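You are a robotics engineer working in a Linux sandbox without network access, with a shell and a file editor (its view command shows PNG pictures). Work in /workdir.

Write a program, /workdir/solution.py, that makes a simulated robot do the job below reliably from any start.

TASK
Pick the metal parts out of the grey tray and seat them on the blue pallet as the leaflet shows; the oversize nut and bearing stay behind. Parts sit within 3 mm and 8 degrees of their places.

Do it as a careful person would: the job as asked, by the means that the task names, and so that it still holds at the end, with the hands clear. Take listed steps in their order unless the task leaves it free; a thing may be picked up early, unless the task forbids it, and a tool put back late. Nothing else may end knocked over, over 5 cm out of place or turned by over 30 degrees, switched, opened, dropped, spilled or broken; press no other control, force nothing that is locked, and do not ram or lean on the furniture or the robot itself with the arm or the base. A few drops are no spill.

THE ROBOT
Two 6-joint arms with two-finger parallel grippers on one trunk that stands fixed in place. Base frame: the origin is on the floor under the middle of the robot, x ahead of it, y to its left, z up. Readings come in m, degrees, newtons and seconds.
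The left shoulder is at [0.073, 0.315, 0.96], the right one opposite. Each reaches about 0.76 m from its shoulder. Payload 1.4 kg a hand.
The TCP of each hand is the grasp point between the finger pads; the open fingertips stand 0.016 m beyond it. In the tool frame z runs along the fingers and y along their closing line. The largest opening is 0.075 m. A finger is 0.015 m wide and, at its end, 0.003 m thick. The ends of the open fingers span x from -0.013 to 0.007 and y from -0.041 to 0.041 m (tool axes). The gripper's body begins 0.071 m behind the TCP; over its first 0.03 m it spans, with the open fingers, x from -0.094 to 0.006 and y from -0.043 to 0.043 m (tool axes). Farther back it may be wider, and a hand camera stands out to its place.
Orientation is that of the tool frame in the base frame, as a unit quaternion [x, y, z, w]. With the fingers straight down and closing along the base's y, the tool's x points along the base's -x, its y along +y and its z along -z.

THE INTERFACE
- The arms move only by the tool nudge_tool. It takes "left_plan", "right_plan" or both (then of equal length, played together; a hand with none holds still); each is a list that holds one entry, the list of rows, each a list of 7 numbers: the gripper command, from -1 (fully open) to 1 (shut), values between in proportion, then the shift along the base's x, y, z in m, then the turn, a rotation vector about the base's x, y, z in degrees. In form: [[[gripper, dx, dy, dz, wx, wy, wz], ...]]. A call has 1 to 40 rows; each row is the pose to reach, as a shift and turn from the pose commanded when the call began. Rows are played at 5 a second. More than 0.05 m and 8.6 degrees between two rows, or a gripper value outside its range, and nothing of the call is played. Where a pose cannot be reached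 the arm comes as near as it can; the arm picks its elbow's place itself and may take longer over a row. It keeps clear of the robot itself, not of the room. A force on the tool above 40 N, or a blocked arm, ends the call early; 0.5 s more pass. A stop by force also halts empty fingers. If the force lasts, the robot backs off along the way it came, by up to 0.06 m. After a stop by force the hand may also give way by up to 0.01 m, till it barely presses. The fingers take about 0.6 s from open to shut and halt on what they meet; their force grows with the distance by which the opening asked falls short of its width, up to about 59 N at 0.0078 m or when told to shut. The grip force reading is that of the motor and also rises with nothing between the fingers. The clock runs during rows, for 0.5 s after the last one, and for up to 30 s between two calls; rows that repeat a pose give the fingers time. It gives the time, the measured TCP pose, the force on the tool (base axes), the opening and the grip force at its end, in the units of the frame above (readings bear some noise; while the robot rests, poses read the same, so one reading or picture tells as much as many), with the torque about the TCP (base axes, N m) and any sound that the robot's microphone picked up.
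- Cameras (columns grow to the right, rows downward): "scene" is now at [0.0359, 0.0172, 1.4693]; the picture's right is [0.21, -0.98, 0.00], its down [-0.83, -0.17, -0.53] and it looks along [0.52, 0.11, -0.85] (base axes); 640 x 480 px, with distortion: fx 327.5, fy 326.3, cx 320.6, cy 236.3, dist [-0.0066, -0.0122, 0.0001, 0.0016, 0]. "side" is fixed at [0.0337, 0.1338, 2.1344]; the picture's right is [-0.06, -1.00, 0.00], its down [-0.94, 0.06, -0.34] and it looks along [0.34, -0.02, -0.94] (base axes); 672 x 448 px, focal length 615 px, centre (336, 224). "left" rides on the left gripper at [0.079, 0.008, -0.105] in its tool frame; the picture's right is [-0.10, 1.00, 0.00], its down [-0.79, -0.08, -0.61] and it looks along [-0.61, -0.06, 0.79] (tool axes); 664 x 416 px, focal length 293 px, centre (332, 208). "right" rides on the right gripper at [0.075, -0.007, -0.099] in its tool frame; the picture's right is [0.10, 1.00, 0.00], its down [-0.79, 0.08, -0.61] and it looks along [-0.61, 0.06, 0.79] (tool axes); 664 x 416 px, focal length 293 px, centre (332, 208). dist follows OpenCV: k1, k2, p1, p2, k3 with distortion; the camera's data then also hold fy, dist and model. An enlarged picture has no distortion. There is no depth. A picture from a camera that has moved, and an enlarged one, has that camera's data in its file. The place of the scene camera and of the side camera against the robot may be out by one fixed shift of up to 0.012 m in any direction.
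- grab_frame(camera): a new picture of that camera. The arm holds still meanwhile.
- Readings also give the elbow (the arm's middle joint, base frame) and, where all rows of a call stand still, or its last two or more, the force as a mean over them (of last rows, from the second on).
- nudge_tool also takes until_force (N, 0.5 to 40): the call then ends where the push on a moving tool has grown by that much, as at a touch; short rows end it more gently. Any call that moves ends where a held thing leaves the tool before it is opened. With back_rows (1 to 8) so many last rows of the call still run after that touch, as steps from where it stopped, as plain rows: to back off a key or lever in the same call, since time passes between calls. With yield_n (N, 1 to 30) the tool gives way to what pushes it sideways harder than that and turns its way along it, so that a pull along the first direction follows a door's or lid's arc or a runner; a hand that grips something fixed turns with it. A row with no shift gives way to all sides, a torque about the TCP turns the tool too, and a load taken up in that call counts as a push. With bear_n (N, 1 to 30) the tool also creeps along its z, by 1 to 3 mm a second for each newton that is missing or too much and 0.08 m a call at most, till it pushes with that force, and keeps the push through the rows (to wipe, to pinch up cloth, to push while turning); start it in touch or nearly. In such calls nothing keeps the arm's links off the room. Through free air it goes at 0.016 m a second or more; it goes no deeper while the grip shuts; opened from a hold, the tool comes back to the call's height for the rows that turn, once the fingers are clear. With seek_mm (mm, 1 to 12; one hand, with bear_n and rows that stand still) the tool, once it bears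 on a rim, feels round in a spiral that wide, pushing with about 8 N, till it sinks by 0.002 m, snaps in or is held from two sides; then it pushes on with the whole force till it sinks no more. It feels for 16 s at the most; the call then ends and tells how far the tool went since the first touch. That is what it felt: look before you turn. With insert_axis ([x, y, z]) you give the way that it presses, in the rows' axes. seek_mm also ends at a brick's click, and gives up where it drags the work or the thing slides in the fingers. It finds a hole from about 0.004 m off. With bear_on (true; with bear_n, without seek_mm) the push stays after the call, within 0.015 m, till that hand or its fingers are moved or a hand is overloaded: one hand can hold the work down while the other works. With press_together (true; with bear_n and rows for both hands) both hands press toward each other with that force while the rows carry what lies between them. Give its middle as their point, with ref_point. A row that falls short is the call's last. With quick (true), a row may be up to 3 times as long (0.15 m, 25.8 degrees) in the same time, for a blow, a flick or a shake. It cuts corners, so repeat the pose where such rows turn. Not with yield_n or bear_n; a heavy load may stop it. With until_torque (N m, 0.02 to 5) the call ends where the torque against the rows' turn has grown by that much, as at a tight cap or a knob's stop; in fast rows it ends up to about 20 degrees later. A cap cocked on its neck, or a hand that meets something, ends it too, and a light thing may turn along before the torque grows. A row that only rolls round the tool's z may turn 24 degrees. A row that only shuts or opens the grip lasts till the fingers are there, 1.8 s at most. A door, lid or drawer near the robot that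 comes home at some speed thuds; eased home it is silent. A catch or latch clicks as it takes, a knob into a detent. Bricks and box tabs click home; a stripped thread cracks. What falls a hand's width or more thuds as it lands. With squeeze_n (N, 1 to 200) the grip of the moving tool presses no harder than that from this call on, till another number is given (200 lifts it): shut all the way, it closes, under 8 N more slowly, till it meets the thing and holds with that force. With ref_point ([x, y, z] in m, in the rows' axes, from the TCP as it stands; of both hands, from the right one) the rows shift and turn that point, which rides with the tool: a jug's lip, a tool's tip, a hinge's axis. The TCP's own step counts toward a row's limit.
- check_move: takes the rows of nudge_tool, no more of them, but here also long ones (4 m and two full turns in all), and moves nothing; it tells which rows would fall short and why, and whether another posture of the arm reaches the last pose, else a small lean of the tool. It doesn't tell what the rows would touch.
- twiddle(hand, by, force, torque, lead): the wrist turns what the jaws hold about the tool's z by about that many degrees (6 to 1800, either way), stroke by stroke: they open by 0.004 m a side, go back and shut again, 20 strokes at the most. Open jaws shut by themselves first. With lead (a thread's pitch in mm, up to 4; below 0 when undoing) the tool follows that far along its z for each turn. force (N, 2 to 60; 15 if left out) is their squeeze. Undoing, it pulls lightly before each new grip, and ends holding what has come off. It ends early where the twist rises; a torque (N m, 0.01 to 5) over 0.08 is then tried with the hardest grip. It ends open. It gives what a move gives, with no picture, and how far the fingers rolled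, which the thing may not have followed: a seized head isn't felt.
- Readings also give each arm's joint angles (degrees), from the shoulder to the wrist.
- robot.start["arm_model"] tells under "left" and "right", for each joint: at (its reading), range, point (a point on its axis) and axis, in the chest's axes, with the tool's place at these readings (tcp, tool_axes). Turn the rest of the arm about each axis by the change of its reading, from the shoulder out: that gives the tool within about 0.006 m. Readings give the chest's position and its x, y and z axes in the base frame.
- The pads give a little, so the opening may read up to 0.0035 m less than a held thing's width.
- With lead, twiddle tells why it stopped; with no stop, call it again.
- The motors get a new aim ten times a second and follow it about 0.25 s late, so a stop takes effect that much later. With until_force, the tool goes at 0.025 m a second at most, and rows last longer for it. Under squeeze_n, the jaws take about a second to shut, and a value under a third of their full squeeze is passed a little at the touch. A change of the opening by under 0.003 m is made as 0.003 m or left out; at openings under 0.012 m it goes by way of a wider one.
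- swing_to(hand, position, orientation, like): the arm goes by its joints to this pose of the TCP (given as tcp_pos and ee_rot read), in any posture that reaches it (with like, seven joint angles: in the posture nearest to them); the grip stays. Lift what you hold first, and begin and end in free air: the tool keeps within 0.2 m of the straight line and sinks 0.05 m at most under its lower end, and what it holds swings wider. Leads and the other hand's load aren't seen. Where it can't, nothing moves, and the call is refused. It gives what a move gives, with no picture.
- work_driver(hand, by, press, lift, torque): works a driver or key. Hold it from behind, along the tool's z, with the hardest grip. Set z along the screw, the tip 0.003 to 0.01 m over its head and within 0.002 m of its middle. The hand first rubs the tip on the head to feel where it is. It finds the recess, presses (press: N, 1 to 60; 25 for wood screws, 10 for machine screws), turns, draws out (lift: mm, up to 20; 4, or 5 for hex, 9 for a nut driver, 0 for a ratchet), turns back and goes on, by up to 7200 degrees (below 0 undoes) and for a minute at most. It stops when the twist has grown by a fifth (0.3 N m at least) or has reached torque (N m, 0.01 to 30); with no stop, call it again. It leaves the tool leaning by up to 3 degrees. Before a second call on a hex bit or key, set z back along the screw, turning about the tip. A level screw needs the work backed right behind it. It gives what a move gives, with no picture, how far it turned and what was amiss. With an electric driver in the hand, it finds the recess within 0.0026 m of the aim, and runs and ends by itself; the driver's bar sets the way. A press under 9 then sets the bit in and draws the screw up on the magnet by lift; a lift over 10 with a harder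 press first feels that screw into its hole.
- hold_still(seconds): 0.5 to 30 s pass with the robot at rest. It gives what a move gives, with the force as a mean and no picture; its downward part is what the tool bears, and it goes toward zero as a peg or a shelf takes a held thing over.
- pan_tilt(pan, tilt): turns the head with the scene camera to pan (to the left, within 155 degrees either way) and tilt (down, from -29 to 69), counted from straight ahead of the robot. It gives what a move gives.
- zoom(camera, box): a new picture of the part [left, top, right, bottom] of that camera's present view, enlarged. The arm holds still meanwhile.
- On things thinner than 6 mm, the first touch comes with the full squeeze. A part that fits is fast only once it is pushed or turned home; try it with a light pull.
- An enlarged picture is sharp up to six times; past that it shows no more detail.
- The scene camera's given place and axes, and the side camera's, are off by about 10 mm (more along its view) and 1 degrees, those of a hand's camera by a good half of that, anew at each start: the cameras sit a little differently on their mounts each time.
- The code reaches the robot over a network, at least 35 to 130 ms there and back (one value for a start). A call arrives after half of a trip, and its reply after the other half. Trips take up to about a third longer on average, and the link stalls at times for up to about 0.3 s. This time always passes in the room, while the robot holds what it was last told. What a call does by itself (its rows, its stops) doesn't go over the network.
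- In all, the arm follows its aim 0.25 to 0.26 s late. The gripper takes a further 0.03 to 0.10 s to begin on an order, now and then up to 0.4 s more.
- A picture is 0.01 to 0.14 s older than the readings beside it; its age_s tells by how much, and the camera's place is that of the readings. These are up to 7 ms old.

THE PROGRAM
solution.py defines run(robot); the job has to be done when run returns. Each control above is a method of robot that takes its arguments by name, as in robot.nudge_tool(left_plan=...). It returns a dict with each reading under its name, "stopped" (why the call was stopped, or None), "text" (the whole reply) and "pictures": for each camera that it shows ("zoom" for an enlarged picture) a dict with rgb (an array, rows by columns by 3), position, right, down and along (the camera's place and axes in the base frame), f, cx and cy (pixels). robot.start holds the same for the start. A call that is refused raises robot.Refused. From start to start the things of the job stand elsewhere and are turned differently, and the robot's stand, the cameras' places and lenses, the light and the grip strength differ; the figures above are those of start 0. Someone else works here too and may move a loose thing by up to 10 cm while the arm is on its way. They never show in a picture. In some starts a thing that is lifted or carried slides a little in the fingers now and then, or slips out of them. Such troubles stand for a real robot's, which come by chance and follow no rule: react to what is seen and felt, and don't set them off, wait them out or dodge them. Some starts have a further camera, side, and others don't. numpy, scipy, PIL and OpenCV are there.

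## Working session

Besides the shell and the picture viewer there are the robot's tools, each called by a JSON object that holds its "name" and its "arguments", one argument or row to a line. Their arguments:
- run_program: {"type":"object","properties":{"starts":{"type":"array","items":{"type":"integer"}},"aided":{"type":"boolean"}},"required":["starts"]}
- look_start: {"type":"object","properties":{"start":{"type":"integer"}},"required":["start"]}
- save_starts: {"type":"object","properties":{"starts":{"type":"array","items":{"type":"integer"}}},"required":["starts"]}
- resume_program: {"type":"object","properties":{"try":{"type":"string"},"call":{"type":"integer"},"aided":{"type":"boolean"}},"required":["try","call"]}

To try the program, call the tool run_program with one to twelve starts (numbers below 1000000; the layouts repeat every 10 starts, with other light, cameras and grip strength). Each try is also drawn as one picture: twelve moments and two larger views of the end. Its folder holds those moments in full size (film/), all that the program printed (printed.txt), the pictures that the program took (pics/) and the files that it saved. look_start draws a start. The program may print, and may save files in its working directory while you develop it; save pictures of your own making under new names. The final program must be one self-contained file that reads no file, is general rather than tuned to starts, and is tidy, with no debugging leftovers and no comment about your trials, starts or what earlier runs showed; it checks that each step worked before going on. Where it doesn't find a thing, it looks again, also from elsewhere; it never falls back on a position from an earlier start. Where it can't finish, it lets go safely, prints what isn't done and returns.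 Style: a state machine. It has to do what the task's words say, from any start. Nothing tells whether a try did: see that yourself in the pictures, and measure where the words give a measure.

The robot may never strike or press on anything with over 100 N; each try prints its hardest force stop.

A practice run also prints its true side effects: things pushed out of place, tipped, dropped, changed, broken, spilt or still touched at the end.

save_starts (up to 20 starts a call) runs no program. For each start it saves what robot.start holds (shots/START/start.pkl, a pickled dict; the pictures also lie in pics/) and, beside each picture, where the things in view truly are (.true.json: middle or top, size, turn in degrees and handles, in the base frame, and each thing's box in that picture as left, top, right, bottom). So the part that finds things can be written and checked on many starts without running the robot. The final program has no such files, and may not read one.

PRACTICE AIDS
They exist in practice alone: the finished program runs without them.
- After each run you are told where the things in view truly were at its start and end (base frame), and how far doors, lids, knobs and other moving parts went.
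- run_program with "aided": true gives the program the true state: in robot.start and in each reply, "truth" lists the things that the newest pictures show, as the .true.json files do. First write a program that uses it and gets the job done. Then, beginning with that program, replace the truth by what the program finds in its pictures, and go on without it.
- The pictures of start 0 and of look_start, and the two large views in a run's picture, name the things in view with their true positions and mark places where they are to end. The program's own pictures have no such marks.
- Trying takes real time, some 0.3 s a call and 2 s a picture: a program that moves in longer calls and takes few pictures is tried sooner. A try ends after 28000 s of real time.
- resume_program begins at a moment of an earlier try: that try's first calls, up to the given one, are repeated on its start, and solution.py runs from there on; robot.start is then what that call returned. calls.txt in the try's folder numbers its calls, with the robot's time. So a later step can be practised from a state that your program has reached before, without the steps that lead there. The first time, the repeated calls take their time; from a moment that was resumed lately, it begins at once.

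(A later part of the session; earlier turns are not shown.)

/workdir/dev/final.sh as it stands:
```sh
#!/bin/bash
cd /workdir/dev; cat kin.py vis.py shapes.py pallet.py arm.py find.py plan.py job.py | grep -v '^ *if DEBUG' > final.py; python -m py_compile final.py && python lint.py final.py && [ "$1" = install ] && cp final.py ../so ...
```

View /workdir/runs/053_start164/pics/1029_scene.png

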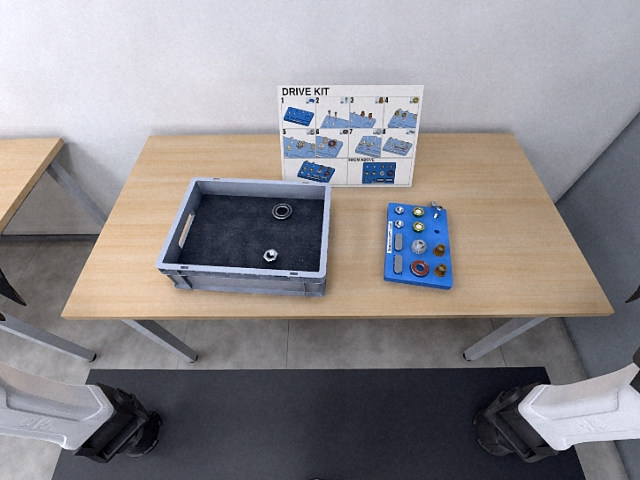

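View /workdir/runs/053_start164/pics/1030_zoom.png

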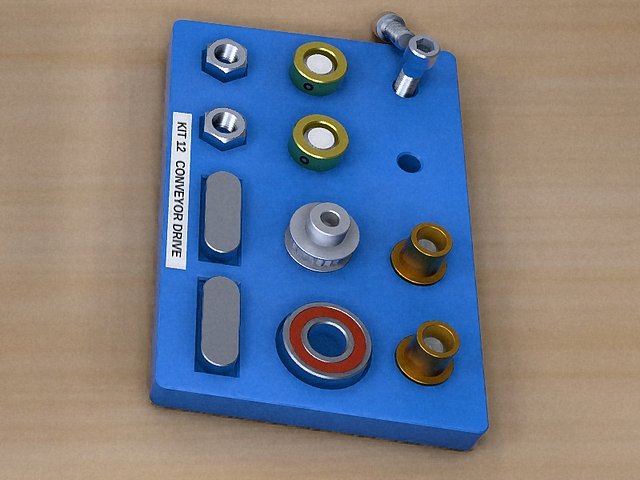

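```bash
cd /workdir/dev; cat pallet.py; cat mont.py; cat pics.py; cat rp.py
```

```text
# ---------------------------------------------------------------- the pallet and the tray

class Seat:
    """A place on the pallet: a pin (radius, height) or a pocket (outline, depth), in the pallet's frame."""

    def __init__(self, kind, x, y, pin=None, pocket=None):
        self.kind, self.pin, self.pocket = KINDS[kind], pin, pocket
        self.middle = np.array([x, y, 0]) * MM
        self.frame = pose(shift=self.middle - (pocket[1] if pocket else 0) * Z)
        self.entry = pin[1] if pin else pocket[1]
        self.filled = False


def leaflet_seats():
    """The seats in the order of the leaflet's steps."""
    hole, ring = (circle(6.5 * MM, 20), 18 * MM), (circle(24 * MM, 48), 5 * MM)
    six, slot = (hexagon(25 * MM, 4, 2 * MM), 5 * MM), (rectangle(57 * MM, 21 * MM, (12, 5), 3 * MM), 4 * MM)
    return [Seat("screw", -96, 54, pocket=hole), Seat("screw", -40, 54, pocket=hole),
            Seat("bush", 30, 54, pin=(7.5 * MM, 16 * MM)), Seat("bush", 92, 54, pin=(7.5 * MM, 16 * MM)),
            Seat("collar", -96, 0, pin=(9.5 * MM, 12 * MM)), Seat("collar", -40, 0, pin=(9.5 * MM, 12 * MM)),
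            Seat("pulley", 26, 0, pin=(4.6 * MM, 18 * MM)), Seat("bearing", 92, 2, pocket=ring),
            Seat("nut", -98, -54, pocket=six), Seat("nut", -46, -54, pocket=six),
            Seat("key", 18, -54, pocket=slot), Seat("key", 88, -54, pocket=slot)]


class Pallet:
    """Origin in the middle of the top face, x along the long side, the label toward -y."""

    LENGTH, WIDTH, HEIGHT = 0.26, 0.172, 0.025

    def __init__(self):
        self.seats = leaflet_seats()
        self.frame = self.view = None
        self.box = corners([self.LENGTH / 2, self.WIDTH / 2, self.HEIGHT / 2]) - self.HEIGHT / 2 * Z

    def part_in(self, seat):
        return Part(seat.kind, self.frame @ seat.frame, sunk=-seat.frame[2, 3])

    def seated(self):
        return [self.part_in(seat) for seat in self.seats if seat.filled]

    def features(self):
        """Outlines, in the room, of all that belongs on the blue face: label, pins, holes and seated parts."""
        yield apply(self.frame, corners([55 * MM, 5.5 * MM, 0]) - 78 * MM * Y)
        for seat in self.seats:
            if seat.filled:
                yield apply(self.frame @ seat.frame, seat.kind.shape.hull)
            elif seat.pin or seat.entry > 10 * MM:
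                radius, height = seat.pin or (8 * MM, 0)
                yield apply(self.frame, seat.middle + np.vstack([circle(radius, 12)[0] + z * Z for z in (0, height)]))

    def posts(self):
        """What stands on the pallet, as upright cylinders: foot, radius, height."""
        for seat in self.seats:
            shape = seat.kind.shape
            if seat.filled and isinstance(shape, Key):
                for x in (-18, 0, 18):
                    yield seat.frame[:3, 3] + x * MM * X, shape.width / 2, shape.height
            elif seat.filled:
                yield seat.frame[:3, 3], shape.radius, shape.height
            elif seat.pin:
                yield (seat.middle, *seat.pin)

    def edges(self, eye):
        edges = Edges()
        rim, out = rectangle(self.LENGTH, self.WIDTH, (40, 26), 8 * MM)
        top = facing(rim, out + Z, eye)[:, None] < 0
        edges.add(rim - 0.9 * MM * np.where(top, out, Z), np.cross(Z, out), out, BLUE_IN, facing(rim, out, eye) < 0)
        rim, out = rectangle(110 * MM, 11 * MM, (20, 3), 2 * MM)
        edges.add(rim - 78 * MM * Y, np.cross(Z, out), out, BLUE_OUT)
        for seat in self.seats:
            if not seat.filled:
                (self.pin_edges if seat.pin else self.pocket_edges)(edges, seat, eye)
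        edges.done()
        for foot, radius, height in self.posts():
            own = np.linalg.norm(edges.points[:, :2] - foot[:2], axis=1) < radius + 0.1 * MM
            edges.seen = edges.seen & (own | ~behind_cylinder(edges.points, eye, foot, radius + MM, height + MM))
        return edges

    @staticmethod
    def pin_edges(edges, seat, eye):
        (radius, height), chamfer = seat.pin, 2 * MM
        rim, out = circle(radius, 24)
        rim, along = rim + seat.middle, np.cross(Z, out)
        wall, cone = facing(rim, out, eye), facing(rim + height * Z, out + Z, eye)
        edges.add(rim, along, out, BLUE_OUT, wall > 0.1)
        edges.add(rim + (height - chamfer) * Z, along, out, BLUE_OUT, (wall < 0) & (cone > 0.05))
        edges.add(rim + height * Z - chamfer * out, along, out, BLUE_OUT, cone < -0.05)
        points, side = flanks(eye - seat.middle, radius, 2 * MM, height - 3 * MM, 5)
        edges.add(points + seat.middle, Z, side, BLUE_OUT, np.linalg.norm((eye - seat.middle)[:2]) > 0.05)

    @staticmethod
    def pocket_edges(edges, seat, eye):
        (rim, out), depth = seat.pocket
        rim, along, deep = rim + seat.middle, np.cross(Z, out), depth > 10 * MM
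        wall = facing(rim, -out, eye) > 0.3
        edges.add(rim - 1.4 * MM * Z, along, out, DARK_IN, wall | (deep & (facing(rim, Z - out, eye) > 0.1)), 0.7)
        if not deep:
            edges.add(rim - depth * Z, along, out, BRIGHT_IN, wall, 0.5)


class Tray:
    """Origin in the middle of the rim's top, y along the long side."""

    OUTER, INNER, FOAM = (0.298, 0.398), (0.2701, 0.3681), (0.2633, 0.3621)
    HEIGHT, DEPTH = 0.117, 0.053

    def __init__(self):
        self.frame = self.view = None
        self.box = corners([*np.divide(self.OUTER, 2), self.HEIGHT / 2]) - self.HEIGHT / 2 * Z

    def edges(self, eye):
        edges = Edges()
        rim, out = rectangle(*self.OUTER, (30, 40), 15 * MM)
        edges.add(rim, np.cross(Z, out), out, ANY, facing(rim, out, eye) < 0)
        rim, out = rectangle(*self.INNER, (36, 48), 10 * MM)
        edges.add(rim, np.cross(Z, out), out, DARK_IN)
        rim, out = rectangle(6.9 * MM, 17.8 * MM, (2, 4), 2 * MM)
        for middle in corners([0.1426, 0.127, 0])[::2]:
            edges.add(rim + middle, np.cross(Z, out), out, ANY)
        return edges.done()

    def hides(self, points, eye):
        """Which points of its frame the walls hide from eye: those whose line of sight crosses one below the rim."""
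        def within(places, sizes, margin=0.0):
            return (np.abs(places[:, :2]) < np.divide(sizes, 2) + margin).all(1)

        crossings = points + (eye - points) * np.clip(points[:, 2:] / np.minimum(points[:, 2:] - eye[2], -1e-6), 0, 1)
        return (points[:, 2] < -MM) & np.where(within(points, self.INNER), ~within(crossings, self.INNER, -2 * MM),
                                               within(crossings, self.OUTER))

    def nooks(self, eye):
        """For each wall, the nearest first: the place by its foot that it hides from eye, and the way to the wall."""
        for out in sorted(np.array([X, Y, -X, -Y]) @ self.frame[:3, :3].T, key=lambda out: out[0]):
            wall = self.frame[:3, 3] + out * (np.abs(out @ self.frame[:3, :2]) @ np.add(self.INNER, self.OUTER) / 4)
            inside = (eye - wall) @ out > 0
            toward = out if inside else -out
            yield wall - 0.03 * toward - (self.DEPTH if inside else self.HEIGHT) * Z, toward

    def screen(self, view, offset=np.eye(4)):
        """Tells a picture what the walls hide in it, where the tray seems moved by offset; gives the picture."""
        inward = inv(offset @ self.frame)
        view.hide(lambda points: self.hides(apply(inward, points), apply(inward, view.frame[:3, 3])))
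        return view

    def outline(self, sizes, depth=0.0, margin=0.0):
        return apply(self.frame, corners([sizes[0] / 2 + margin, sizes[1] / 2 + margin, 0]) - depth * Z)
import sys,cv2,numpy as np
def mont(files,out,cols=3,scale=1.0,label=True):
    I=[]
    for f in files:
        im=cv2.imread(f) if isinstance(f,str) else f
        im=cv2.resize(im,None,fx=scale,fy=scale,interpolation=cv2.INTER_AREA)
        if label and isinstance(f,str): cv2.putText(im,f.split('/')[-1][:-4],(3,14),0,0.5,(0,0,255),1)
        I.append(im)
    h=max(i.shape[0] for i in I);w=max(i.shape[1] for i in I)
    I=[cv2.copyMakeBorder(i,0,h-i.shape[0],0,w-i.shape[1],0) for i in I]
    while len(I)%cols: I.append(np.zeros_like(I[0]))
    cv2.imwrite(out,np.vstack([np.hstack(I[i:i+cols]) for i in range(0,len(I),cols)]))
if __name__=='__main__':
    mont(sys.argv[4:],sys.argv[1],int(sys.argv[2]),float(sys.argv[3]))
# pics.py run lo hi : picture files of these calls
import sys,glob
def files(run):
    d='/workdir/runs/'+run; calls=[l.split() for l in open(d+'/calls.txt') if l[0].isdigit()]
    F=sorted((f for f in glob.glob(d+'/pics/*.png') if '/000_' not in f),key=lambda f:int(f.split('/')[-1].split('_')[0]))
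    C=[int(c[0]) for c in calls if c[3] in('zoom','grab_frame')]; assert len(C)==len(F),(len(C),len(F)); return dict(zip(C,F))
if __name__=='__main__': print(*[f for c,f in files(sys.argv[1]).items() if int(sys.argv[2])<=c<=int(sys.argv[3])])
# replay(folder, hooks): runs the folder's own program on its recording; hooks(ns,r) may patch it
import sys,os
exec(open('/workdir/dev/base.py').read())
class Stop(BaseException): pass
def replay(folder,hooks,until=10**9):
    folder='/workdir/runs/'+folder; os.makedirs('/tmp/rp',exist_ok=True); os.chdir('/tmp/rp')
    ns={}; exec(open(folder+'/solution.py').read(),ns); r=Replay(folder)
    ns['note']=lambda *a:None; ns['log']=lambda *a:None; hooks(ns,r)
    reply=r.reply
    def rep(i):
        if i>=until: raise Stop
        return reply(i)
    r.reply=rep; job=ns['Job'](r); ns['job']=job
    try: job.run()
    except Stop: pass
    np.set_printoptions(precision=2)
    return ns,job,r
```

```bash
cd /workdir/dev; sed -i 's/^DROP=.*/DROP=0/' rec.py; ./final.sh install; cp final.py cand_054.py; grep -n "DEBUG\|open(\|pickle" ../solution.py | head; cat meas.py
```

```text
undefined []
unused []
unused attrs set()
long []
2303 final.py
# stdin: per line "start px py yaw" + 12 x "x y z" (mm) in the reply's order + yaws of nuts and keys
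import sys,numpy as np
S=[[(-96,54),(-40,54)],[(30,54),(92,54)],[(-96,0),(-40,0)],[(26,0)],[(92,2)],[(-98,-54),(-46,-54)],[(18,-54),(88,-54)]]; Zs=[775.5,777.5,772,778,767,766.5,767]
for l in sys.stdin:
    v=np.array(l.replace('|',' ').split(),float); a=np.radians(v[3]); R=np.array([[np.cos(a),-np.sin(a)],[np.sin(a),np.cos(a)]]); P=v[4:40].reshape(12,3); i=0; worst=[]
    for seats,z in zip(S,Zs):
        pts=P[i:i+len(seats)]; i+=len(seats)
        worst.append(max(min(np.linalg.norm(np.r_[v[1:3]+R@s,z]-p) for p in pts) for s in seats))
    turn=[abs((y-v[3]+m/2)%m-m/2) for y,m in zip(v[40:],(60,60,180,180))]
    print(int(v[0]),'worst mm by kind',np.round(worst,1),'worst turn',max(turn),'OK' if max(worst)<3 and max(turn)<8 else 'BAD')
```

{"name": "run_program", "arguments": {
  "starts": [171,172,173,174,175,176,177,178,179,180,181,182]
}}

```text
start 171: the program ran to its end; ended at 905 s after 506 calls; force stops 1, the hardest at 40 N; side effects: none; picture: runs/054_start171/film.png
truly, at the start (base frame, m): kit pallet middle [0.451, -0.28, 0.761], turned -18.0 degrees; cap screw middle [0.405, 0.218, 0.812], turned 16.0 degrees; cap screw middle [0.431, -0.006, 0.812], turned -7.0 degrees; bronze bush middle [0.478, 0.241, 0.817], turned -83.0 degrees; bronze bush middle [0.426, 0.069, 0.817], turned -83.0 degrees; shaft collar middle [0.51, -0.017, 0.811], turned 117.0 degrees; shaft collar middle [0.352, 0.095, 0.811], turned -8.0 degrees; toothed pulley middle [0.411, 0.139, 0.817], turned -83.0 degrees; ball bearing middle [0.337, 0.16, 0.811], turned -83.0 degrees; steel nut middle [0.499, 0.113, 0.811], turned -69.0 degrees; steel nut middle [0.323, 0.223, 0.811], turned -42.0 degrees; parallel key middle [0.481, 0.171, 0.81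], turned -21.0 degrees; parallel key middle [0.364, -0.028, 0.81], turned 21.0 degrees; oversize nut middle [0.346, 0.036, 0.813], turned -63.0 degrees; oversize bearing middle [0.493, 0.047, 0.811], turned -83.0 degrees; grey picking tray middle [0.413, 0.104, 0.799], turned 7.0 degrees
truly, at the end (base frame, m): kit pallet middle [0.451, -0.28, 0.761], turned -18.0 degrees; cap screw middle [0.376, -0.2, 0.775], turned 8.0 degrees; cap screw middle [0.429, -0.216, 0.775], turned -28.0 degrees; bronze bush middle [0.555, -0.257, 0.777], turned -76.0 degrees; bronze bush middle [0.496, -0.238, 0.777], turned -75.0 degrees; shaft collar middle [0.413, -0.268, 0.772], turned 132.0 degrees; shaft collar middle [0.359, -0.25, 0.772], turned 4.0 degrees; toothed pulley middle [0.476, -0.288, 0.778], turned -130.0 degrees; ball bearing middle [0.54, -0.306, 0.767], turned -91.0 degrees; steel nut middle [0.39, -0.318, 0.766], turned 42.0 degrees; steel nut middle [0.341, -0.302, 0.766], turned -138.0 degrees; parallel key middle [0.519, -0.359, 0.767], turned -18.0 degrees; parallel key middle [0.452, -0.338, 0.767], turned -18.0 degrees
All twelve parts are seated.

start 172: the program ran to its end; ended at 1094 s after 611 calls; force stops 0; side effects: none; picture: runs/054_start172/film.png
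truly, at the start (base frame, m): kit pallet middle [0.468, -0.264, 0.761], turned 64.0 degrees; cap screw middle [0.491, 0.262, 0.812], turned 9.0 degrees; cap screw middle [0.489, 0.036, 0.812], turned -14.0 degrees; bronze bush middle [0.566, 0.275, 0.817], turned -89.0 degrees; bronze bush middle [0.494, 0.111, 0.817], turned -89.0 degrees; shaft collar middle [0.567, 0.015, 0.811], turned 111.0 degrees; shaft collar middle [0.423, 0.146, 0.811], turned -14.0 degrees; toothed pulley middle [0.487, 0.183, 0.817], turned -89.0 degrees; ball bearing middle [0.417, 0.212, 0.811], turned -89.0 degrees; steel nut middle [0.571, 0.145, 0.811], turned -75.0 degrees; steel nut middle [0.41, 0.276, 0.811], turned -48.0 degrees; parallel key middle [0.561, 0.205, 0.81], turned -27.0 degrees; parallel key middle [0.421, 0.022, 0.81], turned 15.0 degrees; oversize nut middle [0.41, 0.088, 0.813], turned -69.0 degrees; oversize bearing middle [0.558, 0.081, 0.811], turned -89.0 degrees; grey picking tray middle [0.485, 0.147, 0.799], turned 1.0 degrees
truly, at the end (base frame, m): kit pallet middle [0.468, -0.264, 0.761], turned 64.0 degrees; cap screw middle [0.379, -0.327, 0.775], turned 105.0 degrees; cap screw middle [0.403, -0.277, 0.775], turned -66.0 degrees; bronze bush middle [0.46, -0.158, 0.777], turned -113.0 degrees; bronze bush middle [0.433, -0.214, 0.777], turned -114.0 degrees; shaft collar middle [0.451, -0.3, 0.772], turned 87.0 degrees; shaft collar middle [0.427, -0.35, 0.772], turned -108.0 degrees; toothed pulley middle [0.48, -0.241, 0.778], turned 161.0 degrees; ball bearing middle [0.506, -0.18, 0.767], turned -129.0 degrees; steel nut middle [0.497, -0.328, 0.766], turned -116.0 degrees; steel nut middle [0.475, -0.375, 0.766], turned -176.0 degrees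; parallel key middle [0.555, -0.209, 0.767], turned 64.0 degrees; parallel key middle [0.525, -0.271, 0.767], turned 63.0 degrees
All twelve parts are seated.

start 173: the program ran to its end; ended at 792 s after 470 calls; force stops 0; side effects: none; picture: runs/054_start173/film.png
truly, at the start (base frame, m): kit pallet middle [0.433, -0.393, 0.761], turned 93.0 degrees; cap screw middle [0.474, 0.161, 0.812], turned 9.0 degrees; cap screw middle [0.472, -0.065, 0.812], turned -14.0 degrees; bronze bush middle [0.549, 0.174, 0.817], turned -90.0 degrees; bronze bush middle [0.477, 0.01, 0.817], turned -90.0 degrees; shaft collar middle [0.549, -0.086, 0.811], turned 110.0 degrees; shaft collar middle [0.406, 0.045, 0.811], turned -15.0 degrees; toothed pulley middle [0.47, 0.082, 0.817], turned -90.0 degrees; ball bearing middle [0.4, 0.111, 0.811], turned -90.0 degrees; steel nut middle [0.554, 0.044, 0.811], turned -76.0 degrees; steel nut middle [0.393, 0.175, 0.811], turned -49.0 degrees; parallel key middle [0.544, 0.104, 0.81], turned -28.0 degrees; parallel key middle [0.403, -0.079, 0.81], turned 14.0 degrees; oversize nut middle [0.393, -0.013, 0.813], turned -70.0 degrees; oversize bearing middle [0.541, -0.02, 0.811], turned -90.0 degrees; grey picking tray middle [0.468, 0.046, 0.799], turned 0.0 degrees
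truly, at the end (base frame, m): kit pallet middle [0.433, -0.393, 0.761], turned 93.0 degrees; cap screw middle [0.385, -0.492, 0.775], turned 74.0 degrees; cap screw middle [0.382, -0.436, 0.775], turned 17.0 degrees; bronze bush middle [0.375, -0.304, 0.777], turned -154.0 degrees; bronze bush middle [0.377, -0.366, 0.777], turned 122.0 degrees; shaft collar middle [0.435, -0.432, 0.772], turned -77.0 degrees; shaft collar middle [0.438, -0.489, 0.772], turned -139.0 degrees; toothed pulley middle [0.432, -0.366, 0.778], turned -157.0 degrees; ball bearing middle [0.427, -0.301, 0.767], turned 0.0 degrees; steel nut middle [0.492, -0.488, 0.766], turned -147.0 degrees; steel nut middle [0.49, -0.436, 0.766], turned -147.0 degrees; parallel key middle [0.482, -0.303, 0.767], turned -87.0 degrees; parallel key middle [0.485, -0.372, 0.767], turned -87.0 degrees
All twelve parts are seated.

start 174: the program ran to its end; ended at 1133 s after 639 calls; force stops 0; side effects: none; picture: runs/054_start174/film.png
truly, at the start (base frame, m): kit pallet middle [0.517, -0.282, 0.761], turned 170.0 degrees; cap screw middle [0.533, 0.283, 0.812], turned 4.0 degrees; cap screw middle [0.513, 0.058, 0.812], turned -18.0 degrees; bronze bush middle [0.609, 0.29, 0.817], turned -94.0 degrees; bronze bush middle [0.523, 0.132, 0.817], turned -94.0 degrees; shaft collar middle [0.588, 0.031, 0.811], turned 106.0 degrees; shaft collar middle [0.456, 0.173, 0.811], turned -19.0 degrees; toothed pulley middle [0.522, 0.204, 0.817], turned -94.0 degrees; ball bearing middle [0.455, 0.239, 0.811], turned -94.0 degrees; steel nut middle [0.603, 0.16, 0.811], turned -80.0 degrees; steel nut middle [0.453, 0.303, 0.811], turned -53.0 degrees; parallel key middle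 [0.598, 0.221, 0.81], turned -32.0 degrees; parallel key middle [0.443, 0.049, 0.81], turned 10.0 degrees; oversize nut middle [0.438, 0.116, 0.813], turned -74.0 degrees; grey picking tray middle [0.518, 0.168, 0.799], turned -4.0 degrees; oversize bearing middle [0.585, 0.097, 0.811], turned -94.0 degrees
truly, at the end (base frame, m): kit pallet middle [0.517, -0.282, 0.761], turned 170.0 degrees; cap screw middle [0.603, -0.352, 0.775], turned 76.0 degrees; cap screw middle [0.548, -0.342, 0.775], turned 54.0 degrees; bronze bush middle [0.417, -0.319, 0.777], turned -146.0 degrees; bronze bush middle [0.478, -0.33, 0.777], turned -112.0 degrees; shaft collar middle [0.556, -0.289, 0.772], turned 155.0 degrees; shaft collar middle [0.612, -0.298, 0.772], turned -14.0 degrees; toothed pulley middle [0.491, -0.277, 0.778], turned -145.0 degrees; ball bearing middle [0.426, -0.269, 0.767], turned -75.0 degrees; steel nut middle [0.572, -0.236, 0.766], turned -10.0 degrees; steel nut middle [0.623, -0.245, 0.766], turned -70.0 degrees; parallel key middle [0.44, -0.214, 0.767], turned -10.0 degrees; parallel key middle [0.509, -0.226, 0.767], turned -10.0 degrees
All twelve parts are seated.

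start 175: the program ran to its end; ended at 1008 s after 592 calls; force stops 0; side effects: none; picture: runs/054_start175/film.png
truly, at the start (base frame, m): kit pallet middle [0.419, -0.241, 0.761], turned -160.0 degrees; cap screw middle [0.374, 0.344, 0.812], turned 10.0 degrees; cap screw middle [0.375, 0.118, 0.812], turned -13.0 degrees; bronze bush middle [0.448, 0.359, 0.817], turned -89.0 degrees; bronze bush middle [0.378, 0.193, 0.817], turned -89.0 degrees; shaft collar middle [0.452, 0.099, 0.811], turned 111.0 degrees; shaft collar middle [0.307, 0.228, 0.811], turned -14.0 degrees; toothed pulley middle [0.37, 0.265, 0.817], turned -89.0 degrees; ball bearing middle [0.3, 0.294, 0.811], turned -89.0 degrees; steel nut middle [0.455, 0.229, 0.811], turned -75.0 degrees; steel nut middle [0.292, 0.357, 0.811], turned -48.0 degrees; parallel key middle [0.444, 0.289, 0.81], turned -27.0 degrees; parallel key middle [0.306, 0.104, 0.81], turned 15.0 degrees; oversize nut middle [0.295, 0.169, 0.813], turned -69.0 degrees; grey picking tray middle [0.369, 0.229, 0.799], turned 1.0 degrees; oversize bearing middle [0.443, 0.165, 0.811], turned -89.0 degrees
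truly, at the end (base frame, m): kit pallet middle [0.419, -0.241, 0.761], turned -160.0 degrees; cap screw middle [0.528, -0.258, 0.775], turned 62.0 degrees; cap screw middle [0.476, -0.277, 0.775], turned -21.0 degrees; bronze bush middle [0.352, -0.324, 0.777], turned 152.0 degrees; bronze bush middle [0.411, -0.302, 0.777], turned -144.0 degrees; shaft collar middle [0.509, -0.208, 0.772], turned 12.0 degrees; shaft collar middle [0.457, -0.226, 0.772], turned -93.0 degrees; toothed pulley middle [0.395, -0.25, 0.778], turned -173.0 degrees; ball bearing middle [0.334, -0.275, 0.767], turned 141.0 degrees; steel nut middle [0.492, -0.156, 0.766], turned -160.0 degrees; steel nut middle [0.444, -0.174, 0.766], turned -40.0 degrees; parallel key middle [0.318, -0.221, 0.767], turned 20.0 degrees; parallel key middle [0.384, -0.196, 0.767], turned 21.0 degrees; grey picking tray middle [0.369, 0.229, 0.799], turned 1.0 degrees; oversize nut middle [0.295, 0.17, 0.813], turned -69.0 degrees
All twelve parts are seated.

start 176: the program ran to its end; ended at 1086 s after 583 calls; force stops 0; side effects: none; picture: runs/054_start176/film.png
truly, at the start (base frame, m): kit pallet middle [0.506, -0.187, 0.761], turned -23.0 degrees; cap screw middle [0.479, 0.346, 0.812], turned 15.0 degrees; cap screw middle [0.502, 0.122, 0.812], turned -8.0 degrees; bronze bush middle [0.552, 0.368, 0.817], turned -83.0 degrees; bronze bush middle [0.498, 0.197, 0.817], turned -83.0 degrees; shaft collar middle [0.581, 0.11, 0.811], turned 117.0 degrees; shaft collar middle [0.425, 0.224, 0.811], turned -8.0 degrees; toothed pulley middle [0.484, 0.267, 0.817], turned -83.0 degrees; ball bearing middle [0.411, 0.289, 0.811], turned -83.0 degrees; steel nut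 middle [0.572, 0.24, 0.811], turned -69.0 degrees; steel nut middle [0.397, 0.352, 0.811], turned -42.0 degrees; parallel key middle [0.555, 0.298, 0.81], turned -21.0 degrees; parallel key middle [0.435, 0.1, 0.81], turned 21.0 degrees; oversize nut middle [0.418, 0.165, 0.813], turned -63.0 degrees; oversize bearing middle [0.566, 0.174, 0.811], turned -83.0 degrees; grey picking tray middle [0.486, 0.231, 0.799], turned 7.0 degrees
truly, at the end (base frame, m): kit pallet middle [0.506, -0.187, 0.761], turned -23.0 degrees; cap screw middle [0.491, -0.122, 0.775], turned -12.0 degrees; cap screw middle [0.439, -0.1, 0.775], turned 13.0 degrees; bronze bush middle [0.612, -0.174, 0.777], turned -158.0 degrees; bronze bush middle [0.555, -0.149, 0.777], turned -125.0 degrees; shaft collar middle [0.418, -0.15, 0.772], turned 135.0 degrees; shaft collar middle [0.469, -0.172, 0.772], turned 4.0 degrees; toothed pulley middle [0.53, -0.198, 0.778], turned -24.0 degrees; ball bearing middle [0.592, -0.22, 0.767], turned 148.0 degrees; steel nut middle [0.395, -0.199, 0.766], turned -143.0 degrees; steel nut middle [0.443, -0.219, 0.766], turned 157.0 degrees; parallel key middle [0.567, -0.271, 0.767], turned -23.0 degrees; parallel key middle [0.502, -0.244, 0.767], turned -23.0 degrees
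All twelve parts are seated.

start 177: the program ran to its end; ended at 846 s after 487 calls; force stops 0; side effects: none; picture: runs/054_start177/film.png
truly, at the start (base frame, m): kit pallet middle [0.433, -0.335, 0.761], turned -11.0 degrees; cap screw middle [0.47, 0.166, 0.812], turned 6.0 degrees; cap screw middle [0.458, -0.06, 0.812], turned -16.0 degrees; bronze bush middle [0.546, 0.176, 0.817], turned -92.0 degrees; bronze bush middle [0.466, 0.015, 0.817], turned -92.0 degrees; shaft collar middle [0.535, -0.084, 0.811], turned 108.0 degrees; shaft collar middle [0.397, 0.053, 0.811], turned -17.0 degrees; toothed pulley middle [0.462, 0.087, 0.817], turned -92.0 degrees; ball bearing middle [0.393, 0.119, 0.811], turned -92.0 degrees; steel nut middle [0.545, 0.046, 0.811], turned -78.0 degrees; steel nut middle [0.39, 0.183, 0.811], turned -51.0 degrees; parallel key middle [0.537, 0.106, 0.81], turned -30.0 degrees; parallel key middle [0.389, -0.071, 0.81], turned 12.0 degrees; oversize nut middle [0.381, -0.004, 0.813], turned -72.0 degrees; oversize bearing middle [0.529, -0.017, 0.811], turned -92.0 degrees; grey picking tray middle [0.459, 0.051, 0.799], turned -2.0 degrees
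truly, at the end (base frame, m): kit pallet middle [0.433, -0.335, 0.761], turned -11.0 degrees; cap screw middle [0.349, -0.263, 0.775], turned -29.0 degrees; cap screw middle [0.404, -0.274, 0.775], turned -22.0 degrees; bronze bush middle [0.533, -0.3, 0.777], turned -54.0 degrees; bronze bush middle [0.472, -0.288, 0.777], turned -15.0 degrees; shaft collar middle [0.393, -0.326, 0.772], turned -81.0 degrees; shaft collar middle [0.338, -0.316, 0.772], turned 0.0 degrees; toothed pulley middle [0.458, -0.34, 0.778], turned -76.0 degrees; ball bearing middle [0.524, -0.35, 0.767], turned -105.0 degrees; steel nut middle [0.326, -0.368, 0.766], turned -72.0 degrees; steel nut middle [0.378, -0.378, 0.766], turned -131.0 degrees; parallel key middle [0.509, -0.405, 0.767], turned -11.0 degrees; parallel key middle [0.44, -0.391, 0.767], turned -11.0 degrees
All twelve parts are seated.

start 178: the program ran to its end; ended at 971 s after 580 calls; force stops 0; side effects: none; picture: runs/054_start178/film.png
truly, at the start (base frame, m): kit pallet middle [0.459, -0.278, 0.761], turned 152.0 degrees; cap screw middle [0.448, 0.31, 0.812], turned 9.0 degrees; cap screw middle [0.447, 0.084, 0.812], turned -14.0 degrees; bronze bush middle [0.523, 0.324, 0.817], turned -89.0 degrees; bronze bush middle [0.451, 0.159, 0.817], turned -89.0 degrees; shaft collar middle [0.524, 0.064, 0.811], turned 111.0 degrees; shaft collar middle [0.381, 0.195, 0.811], turned -14.0 degrees; toothed pulley middle [0.444, 0.231, 0.817], turned -89.0 degrees; ball bearing middle [0.374, 0.26, 0.811], turned -89.0 degrees; steel nut middle [0.529, 0.194, 0.811], turned -75.0 degrees; steel nut middle [0.367, 0.324, 0.811], turned -48.0 degrees; parallel key middle [0.518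, 0.254, 0.81], turned -27.0 degrees; parallel key middle [0.378, 0.071, 0.81], turned 15.0 degrees; oversize nut middle [0.367, 0.136, 0.813], turned -69.0 degrees; oversize bearing middle [0.515, 0.13, 0.811], turned -89.0 degrees; grey picking tray middle [0.443, 0.195, 0.799], turned 1.0 degrees
truly, at the end (base frame, m): kit pallet middle [0.459, -0.278, 0.761], turned 152.0 degrees; cap screw middle [0.519, -0.371, 0.775], turned 77.0 degrees; cap screw middle [0.469, -0.344, 0.775], turned 65.0 degrees; bronze bush middle [0.352, -0.283, 0.777], turned 2.0 degrees; bronze bush middle [0.407, -0.312, 0.777], turned -132.0 degrees; shaft collar middle [0.494, -0.298, 0.772], turned 108.0 degrees; shaft collar middle [0.544, -0.323, 0.772], turned -43.0 degrees; toothed pulley middle [0.436, -0.266, 0.778], turned -120.0 degrees; ball bearing middle [0.377, -0.238, 0.767], turned -64.0 degrees; steel nut middle [0.524, -0.252, 0.766], turned -88.0 degrees; steel nut middle [0.571, -0.276, 0.766], turned -28.0 degrees; parallel key middle [0.406, -0.19, 0.767], turned -27.0 degrees; parallel key middle [0.468, -0.222, 0.767], turned -27.0 degrees; oversize nut middle [0.367, 0.136, 0.813], turned -69.0 degrees; grey picking tray middle [0.443, 0.195, 0.799], turned 1.0 degrees
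All twelve parts are seated.

start 179: the program ran to its end; ended at 882 s after 514 calls; force stops 0; side effects: none; picture: runs/054_start179/film.png
truly, at the start (base frame, m): kit pallet middle [0.432, -0.32, 0.761], turned 145.0 degrees; cap screw middle [0.43, 0.218, 0.812], turned 6.0 degrees; cap screw middle [0.417, -0.008, 0.812], turned -17.0 degrees; bronze bush middle [0.505, 0.228, 0.817], turned -92.0 degrees; bronze bush middle [0.425, 0.067, 0.817], turned -92.0 degrees; shaft collar middle [0.493, -0.032, 0.811], turned 108.0 degrees; shaft collar middle [0.357, 0.106, 0.811], turned -17.0 degrees; toothed pulley middle [0.422, 0.139, 0.817], turned -92.0 degrees; ball bearing middle [0.353, 0.172, 0.811], turned -92.0 degrees; steel nut middle [0.504, 0.098, 0.811], turned -78.0 degrees; steel nut middle [0.35, 0.236, 0.811], turned -51.0 degrees; parallel key middle [0.497, 0.158, 0.81], turned -30.0 degrees; parallel key middle [0.348, -0.018, 0.81], turned 12.0 degrees; oversize nut middle [0.34, 0.048, 0.813], turned -72.0 degrees; oversize bearing middle [0.488, 0.034, 0.811], turned -92.0 degrees; grey picking tray middle [0.418, 0.103, 0.799], turned -2.0 degrees
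truly, at the end (base frame, m): kit pallet middle [0.432, -0.32, 0.761], turned 145.0 degrees; cap screw middle [0.434, -0.387, 0.775], turned 82.0 degrees; cap screw middle [0.48, -0.419, 0.775], turned -17.0 degrees; bronze bush middle [0.325, -0.312, 0.777], turned -78.0 degrees; bronze bush middle [0.376, -0.347, 0.777], turned 101.0 degrees; shaft collar middle [0.464, -0.343, 0.772], turned -17.0 degrees; shaft collar middle [0.51, -0.375, 0.772], turned -55.0 degrees; toothed pulley middle [0.411, -0.305, 0.778], turned -144.0 degrees; ball bearing middle [0.355, -0.269, 0.767], turned -151.0 degrees; steel nut middle [0.543, -0.331, 0.766], turned -155.0 degrees; steel nut middle [0.5, -0.302, 0.766], turned 25.0 degrees; parallel key middle [0.39, -0.224, 0.767], turned -35.0 degrees; parallel key middle [0.448, -0.266, 0.767], turned -36.0 degrees
All twelve parts are seated.

start 180: the program ran to its end; ended at 1142 s after 628 calls; force stops 0; side effects: none; picture: runs/054_start180/film.png
truly, at the start (base frame, m): kit pallet middle [0.513, -0.117, 0.761], turned -43.0 degrees; cap screw middle [0.521, 0.417, 0.812], turned 16.0 degrees; cap screw middle [0.548, 0.193, 0.812], turned -7.0 degrees; bronze bush middle [0.594, 0.44, 0.817], turned -82.0 degrees; bronze bush middle [0.543, 0.267, 0.817], turned -82.0 degrees; shaft collar middle [0.627, 0.182, 0.811], turned 118.0 degrees; shaft collar middle [0.469, 0.294, 0.811], turned -7.0 degrees; toothed pulley middle [0.527, 0.338, 0.817], turned -82.0 degrees; ball bearing middle [0.454, 0.358, 0.811], turned -82.0 degrees; steel nut middle [0.615, 0.312, 0.811], turned -68.0 degrees; steel nut middle [0.439, 0.421, 0.811], turned -41.0 degrees; parallel key middle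 [0.597, 0.37, 0.81], turned -20.0 degrees; parallel key middle [0.481, 0.17, 0.81], turned 22.0 degrees; oversize nut middle [0.462, 0.234, 0.813], turned -62.0 degrees; grey picking tray middle [0.53, 0.302, 0.799], turned 8.0 degrees
truly, at the end (base frame, m): kit pallet middle [0.513, -0.117, 0.761], turned -43.0 degrees; cap screw middle [0.52, -0.05, 0.775], turned 44.0 degrees; cap screw middle [0.48, -0.012, 0.775], turned 21.0 degrees; bronze bush middle [0.617, -0.141, 0.777], turned -146.0 degrees; bronze bush middle [0.571, -0.098, 0.777], turned -172.0 degrees; shaft collar middle [0.484, -0.09, 0.772], turned 152.0 degrees; shaft collar middle [0.443, -0.051, 0.772], turned 132.0 degrees; toothed pulley middle [0.532, -0.135, 0.778], turned 102.0 degrees; ball bearing middle [0.582, -0.179, 0.767], turned -82.0 degrees; steel nut middle [0.443, -0.125, 0.766], turned 137.0 degrees; steel nut middle [0.405, -0.089, 0.766], turned -163.0 degrees; parallel key middle [0.54, -0.216, 0.767], turned -44.0 degrees; parallel key middle [0.488, -0.168, 0.767], turned -43.0 degrees; oversize nut middle [0.462, 0.234, 0.813], turned -62.0 degrees; grey picking tray middle [0.53, 0.302, 0.799], turned 8.0 degrees
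All twelve parts are seated.

start 181: the program ran to its end; ended at 897 s after 516 calls; force stops 0; side effects: none; picture: runs/054_start181/film.png
truly, at the start (base frame, m): kit pallet middle [0.451, -0.28, 0.761], turned -18.0 degrees; cap screw middle [0.406, 0.221, 0.812], turned 15.0 degrees; cap screw middle [0.43, -0.003, 0.812], turned -5.0 degrees; bronze bush middle [0.479, 0.243, 0.817], turned -83.0 degrees; bronze bush middle [0.425, 0.071, 0.817], turned -83.0 degrees; shaft collar middle [0.509, -0.015, 0.811], turned 117.0 degrees; shaft collar middle [0.352, 0.099, 0.811], turned -8.0 degrees; toothed pulley middle [0.411, 0.142, 0.817], turned -83.0 degrees; ball bearing middle [0.338, 0.163, 0.811], turned -83.0 degrees; steel nut middle [0.499, 0.115, 0.811], turned -69.0 degrees; steel nut middle [0.324, 0.226, 0.811], turned -42.0 degrees; parallel key middle [0.481, 0.173, 0.81], turned -21.0 degrees; parallel key middle [0.363, -0.025, 0.81], turned 21.0 degrees; oversize nut middle [0.345, 0.039, 0.813], turned -63.0 degrees; leaflet middle [0.743, -0.211, 0.873], turned -83.0 degrees; oversize bearing middle [0.493, 0.05, 0.811], turned -83.0 degrees
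truly, at the end (base frame, m): kit pallet middle [0.451, -0.28, 0.761], turned -18.0 degrees; cap screw middle [0.429, -0.217, 0.775], turned -7.0 degrees; cap screw middle [0.376, -0.199, 0.775], turned 1.0 degrees; bronze bush middle [0.555, -0.257, 0.777], turned -90.0 degrees; bronze bush middle [0.496, -0.238, 0.777], turned 161.0 degrees; shaft collar middle [0.412, -0.268, 0.772], turned 141.0 degrees; shaft collar middle [0.359, -0.251, 0.772], turned 3.0 degrees; toothed pulley middle [0.476, -0.288, 0.778], turned -145.0 degrees; ball bearing middle [0.538, -0.306, 0.767], turned -94.0 degrees; steel nut middle [0.391, -0.318, 0.766], turned 102.0 degrees; steel nut middle [0.342, -0.302, 0.766], turned -138.0 degrees; parallel key middle [0.518, -0.359, 0.767], turned -18.0 degrees; parallel key middle [0.451, -0.337, 0.767], turned -18.0 degrees
All twelve parts are seated.

start 182: the program ran to its end; ended at 1090 s after 599 calls; force stops 0; side effects: none; picture: runs/054_start182/film.png
truly, at the start (base frame, m): kit pallet middle [0.468, -0.264, 0.761], turned 64.0 degrees; cap screw middle [0.491, 0.262, 0.812], turned 9.0 degrees; cap screw middle [0.489, 0.036, 0.812], turned -14.0 degrees; bronze bush middle [0.566, 0.275, 0.817], turned -89.0 degrees; bronze bush middle [0.494, 0.111, 0.817], turned -89.0 degrees; shaft collar middle [0.567, 0.015, 0.811], turned 111.0 degrees; shaft collar middle [0.423, 0.146, 0.811], turned -14.0 degrees; toothed pulley middle [0.487, 0.183, 0.817], turned -89.0 degrees; ball bearing middle [0.417, 0.212, 0.811], turned -89.0 degrees; steel nut middle [0.571, 0.145, 0.811], turned -75.0 degrees; steel nut middle [0.41, 0.276, 0.811], turned -48.0 degrees; parallel key middle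 [0.561, 0.205, 0.81], turned -27.0 degrees; parallel key middle [0.421, 0.022, 0.81], turned 15.0 degrees; oversize nut middle [0.41, 0.088, 0.813], turned -69.0 degrees; oversize bearing middle [0.558, 0.081, 0.811], turned -89.0 degrees; grey picking tray middle [0.485, 0.147, 0.799], turned 1.0 degrees
truly, at the end (base frame, m): kit pallet middle [0.468, -0.264, 0.761], turned 64.0 degrees; cap screw middle [0.378, -0.326, 0.775], turned 108.0 degrees; cap screw middle [0.403, -0.276, 0.775], turned -75.0 degrees; bronze bush middle [0.459, -0.158, 0.777], turned -98.0 degrees; bronze bush middle [0.433, -0.213, 0.777], turned -112.0 degrees; shaft collar middle [0.451, -0.299, 0.772], turned 94.0 degrees; shaft collar middle [0.427, -0.35, 0.772], turned -101.0 degrees; toothed pulley middle [0.479, -0.241, 0.778], turned -165.0 degrees; ball bearing middle [0.507, -0.18, 0.767], turned 109.0 degrees; steel nut middle [0.497, -0.328, 0.766], turned -117.0 degrees; steel nut middle [0.474, -0.375, 0.766], turned -116.0 degrees; parallel key middle [0.555, -0.209, 0.767], turned 64.0 degrees; parallel key middle [0.525, -0.271, 0.767], turned 64.0 degrees
All twelve parts are seated.
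```

```bash
cd /workdir/dev; cp cand_054.py good_054.py; python meas.py <<'E'
171 451 -280 -18|376 -200 775 429 -216 775 555 -257 777 496 -238 777 413 -268 772 359 -250 772 476 -288 778 540 -306 767 390 -318 766 341 -302 766 519 -359 767 452 -338 767|42 -138 -18 -18
172 468 -264 64|379 -327 775 403 -277 775 460 -158 777 433 -214 777 451 -300 772 427 -350 772 480 -241 778 506 -180 767 497 -328 766 475 -375 766 555 -209 767 525 -271 767|-116 -176 64 63
173 433 -393 93|385 -492 775 382 -436 775 375 -304 777 377 -366 777 435 -432 772 438 -489 772 432 -366 778 427 -301 767 492 -488 766 490 -436 766 482 -303 767 485 -372 767|-147 -147 -87 -87
174 517 -282 170|603 -352 775 548 -342 775 417 -319 777 478 -330 777 556 -289 772 612 -298 772 491 -277 778 426 -269 767 572 -236 766 623 -245 766 440 -214 767 509 -226 767|-10 -70 -10 -10
175 419 -241 -160|528 -258 775 476 -277 775 352 -324 777 411 -302 777 509 -208 772 457 -226 772 395 -250 778 334 -275 767 492 -156 766 444 -174 766 318 -221 767 384 -196 767|-160 -40 20 21
176 506 -187 -23|491 -122 775 439 -100 775 612 -174 777 555 -149 777 418 -150 772 469 -172 772 530 -198 778 592 -220 767 395 -199 766 443 -219 766 567 -271 767 502 -244 767|-143 157 -23 -23
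177 433 -335 -11|349 -263 775 404 -274 775 533 -300 777 472 -288 777 393 -326 772 338 -316 772 458 -340 778 524 -350 767 326 -368 766 378 -378 766 509 -405 767 440 -391 767|-72 -131 -11 -11
178 459 -278 152|519 -371 775 469 -344 775 352 -283 777 407 -312 777 494 -298 772 544 -323 772 436 -266 778 377 -238 767 524 -252 766 571 -276 766 406 -190 767 468 -222 767|-88 -28 -27 -27
179 432 -320 145|434 -387 775 480 -419 775 325 -312 777 376 -347 777 464 -343 772 510 -375 772 411 -305 778 355 -269 767 543 -331 766 500 -302 766 390 -224 767 448 -266 767|-155 25 -35 -36
180 513 -117 -43|520 -50 775 480 -12 775 617 -141 777 571 -98 777 484 -90 772 443 -51 772 532 -135 778 582 -179 767 443 -125 766 405 -89 766 540 -216 767 488 -168 767|137 -163 -44 -43
181 451 -280 -18|429 -217 775 376 -199 775 555 -257 777 496 -238 777 412 -268 772 359 -251 772 476 -288 778 538 -306 767 391 -318 766 342 -302 766 518 -359 767 451 -337 767|102 -138 -18 -18
182 468 -264 64|378 -326 775 403 -276 775 459 -158 777 433 -213 777 451 -299 772 427 -350 772 479 -241 778 507 -180 767 497 -328 766 474 -375 766 555 -209 767 525 -271 767|-117 -116 64 64
E
cd /workdir/runs; grep -il "stopped\|force" 054_start171/calls.txt; grep -i -n "stop\|force" 054_start171/calls.txt | head; for d in 054_start1*; do echo $d $(grep -ci "thud" $d/calls.txt); done; head -5 054_start171/calls.txt
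```

```text
171 worst mm by kind [1.2 0.6 0.8 0.3 1.  1.1 1.2] worst turn 0.0 OK
172 worst mm by kind [1.7 0.9 1.1 0.7 0.7 1.7 0.8] worst turn 1.0 OK
173 worst mm by kind [1.1 0.9 0.9 1.1 0.8 0.8 1. ] worst turn 0.0 OK
174 worst mm by kind [1.1 0.5 0.8 0.6 1.  1.  0.5] worst turn 0.0 OK
175 worst mm by kind [1.5 1.8 1.4 0.4 1.  1.1 0.7] worst turn 1.0 OK
176 worst mm by kind [0.9 0.9 0.7 0.8 1.2 0.8 1.1] worst turn 0.0 OK
177 worst mm by kind [0.8 0.9 1.6 0.5 0.7 1.5 0.6] worst turn 1.0 OK
178 worst mm by kind [0.8 0.8 1.3 0.2 1.4 1.1 1.2] worst turn 1.0 OK
179 worst mm by kind [0.7 1.  0.8 0.3 0.5 1.1 1.6] worst turn 1.0 OK
180 worst mm by kind [0.8 0.9 0.6 0.3 0.8 1.  1.5] worst turn 1.0 OK
181 worst mm by kind [1.1 0.6 1.  0.3 1.2 1.4 0.4] worst turn 0.0 OK
182 worst mm by kind [1.2 1.  1.1 0.5 0.6 1.3 0.8] worst turn 1.0 OK
054_start171 0
054_start172 0
054_start173 0
054_start174 0
054_start175 0
054_start176 0
054_start177 0
054_start178 0
054_start179 0
054_start180 0
054_start181 0
054_start182 0
1 2.8 s nudge_tool
2 4.2 s nudge_tool
3 4.3 s zoom
4 5.7 s nudge_tool
5 5.8 s zoom
```

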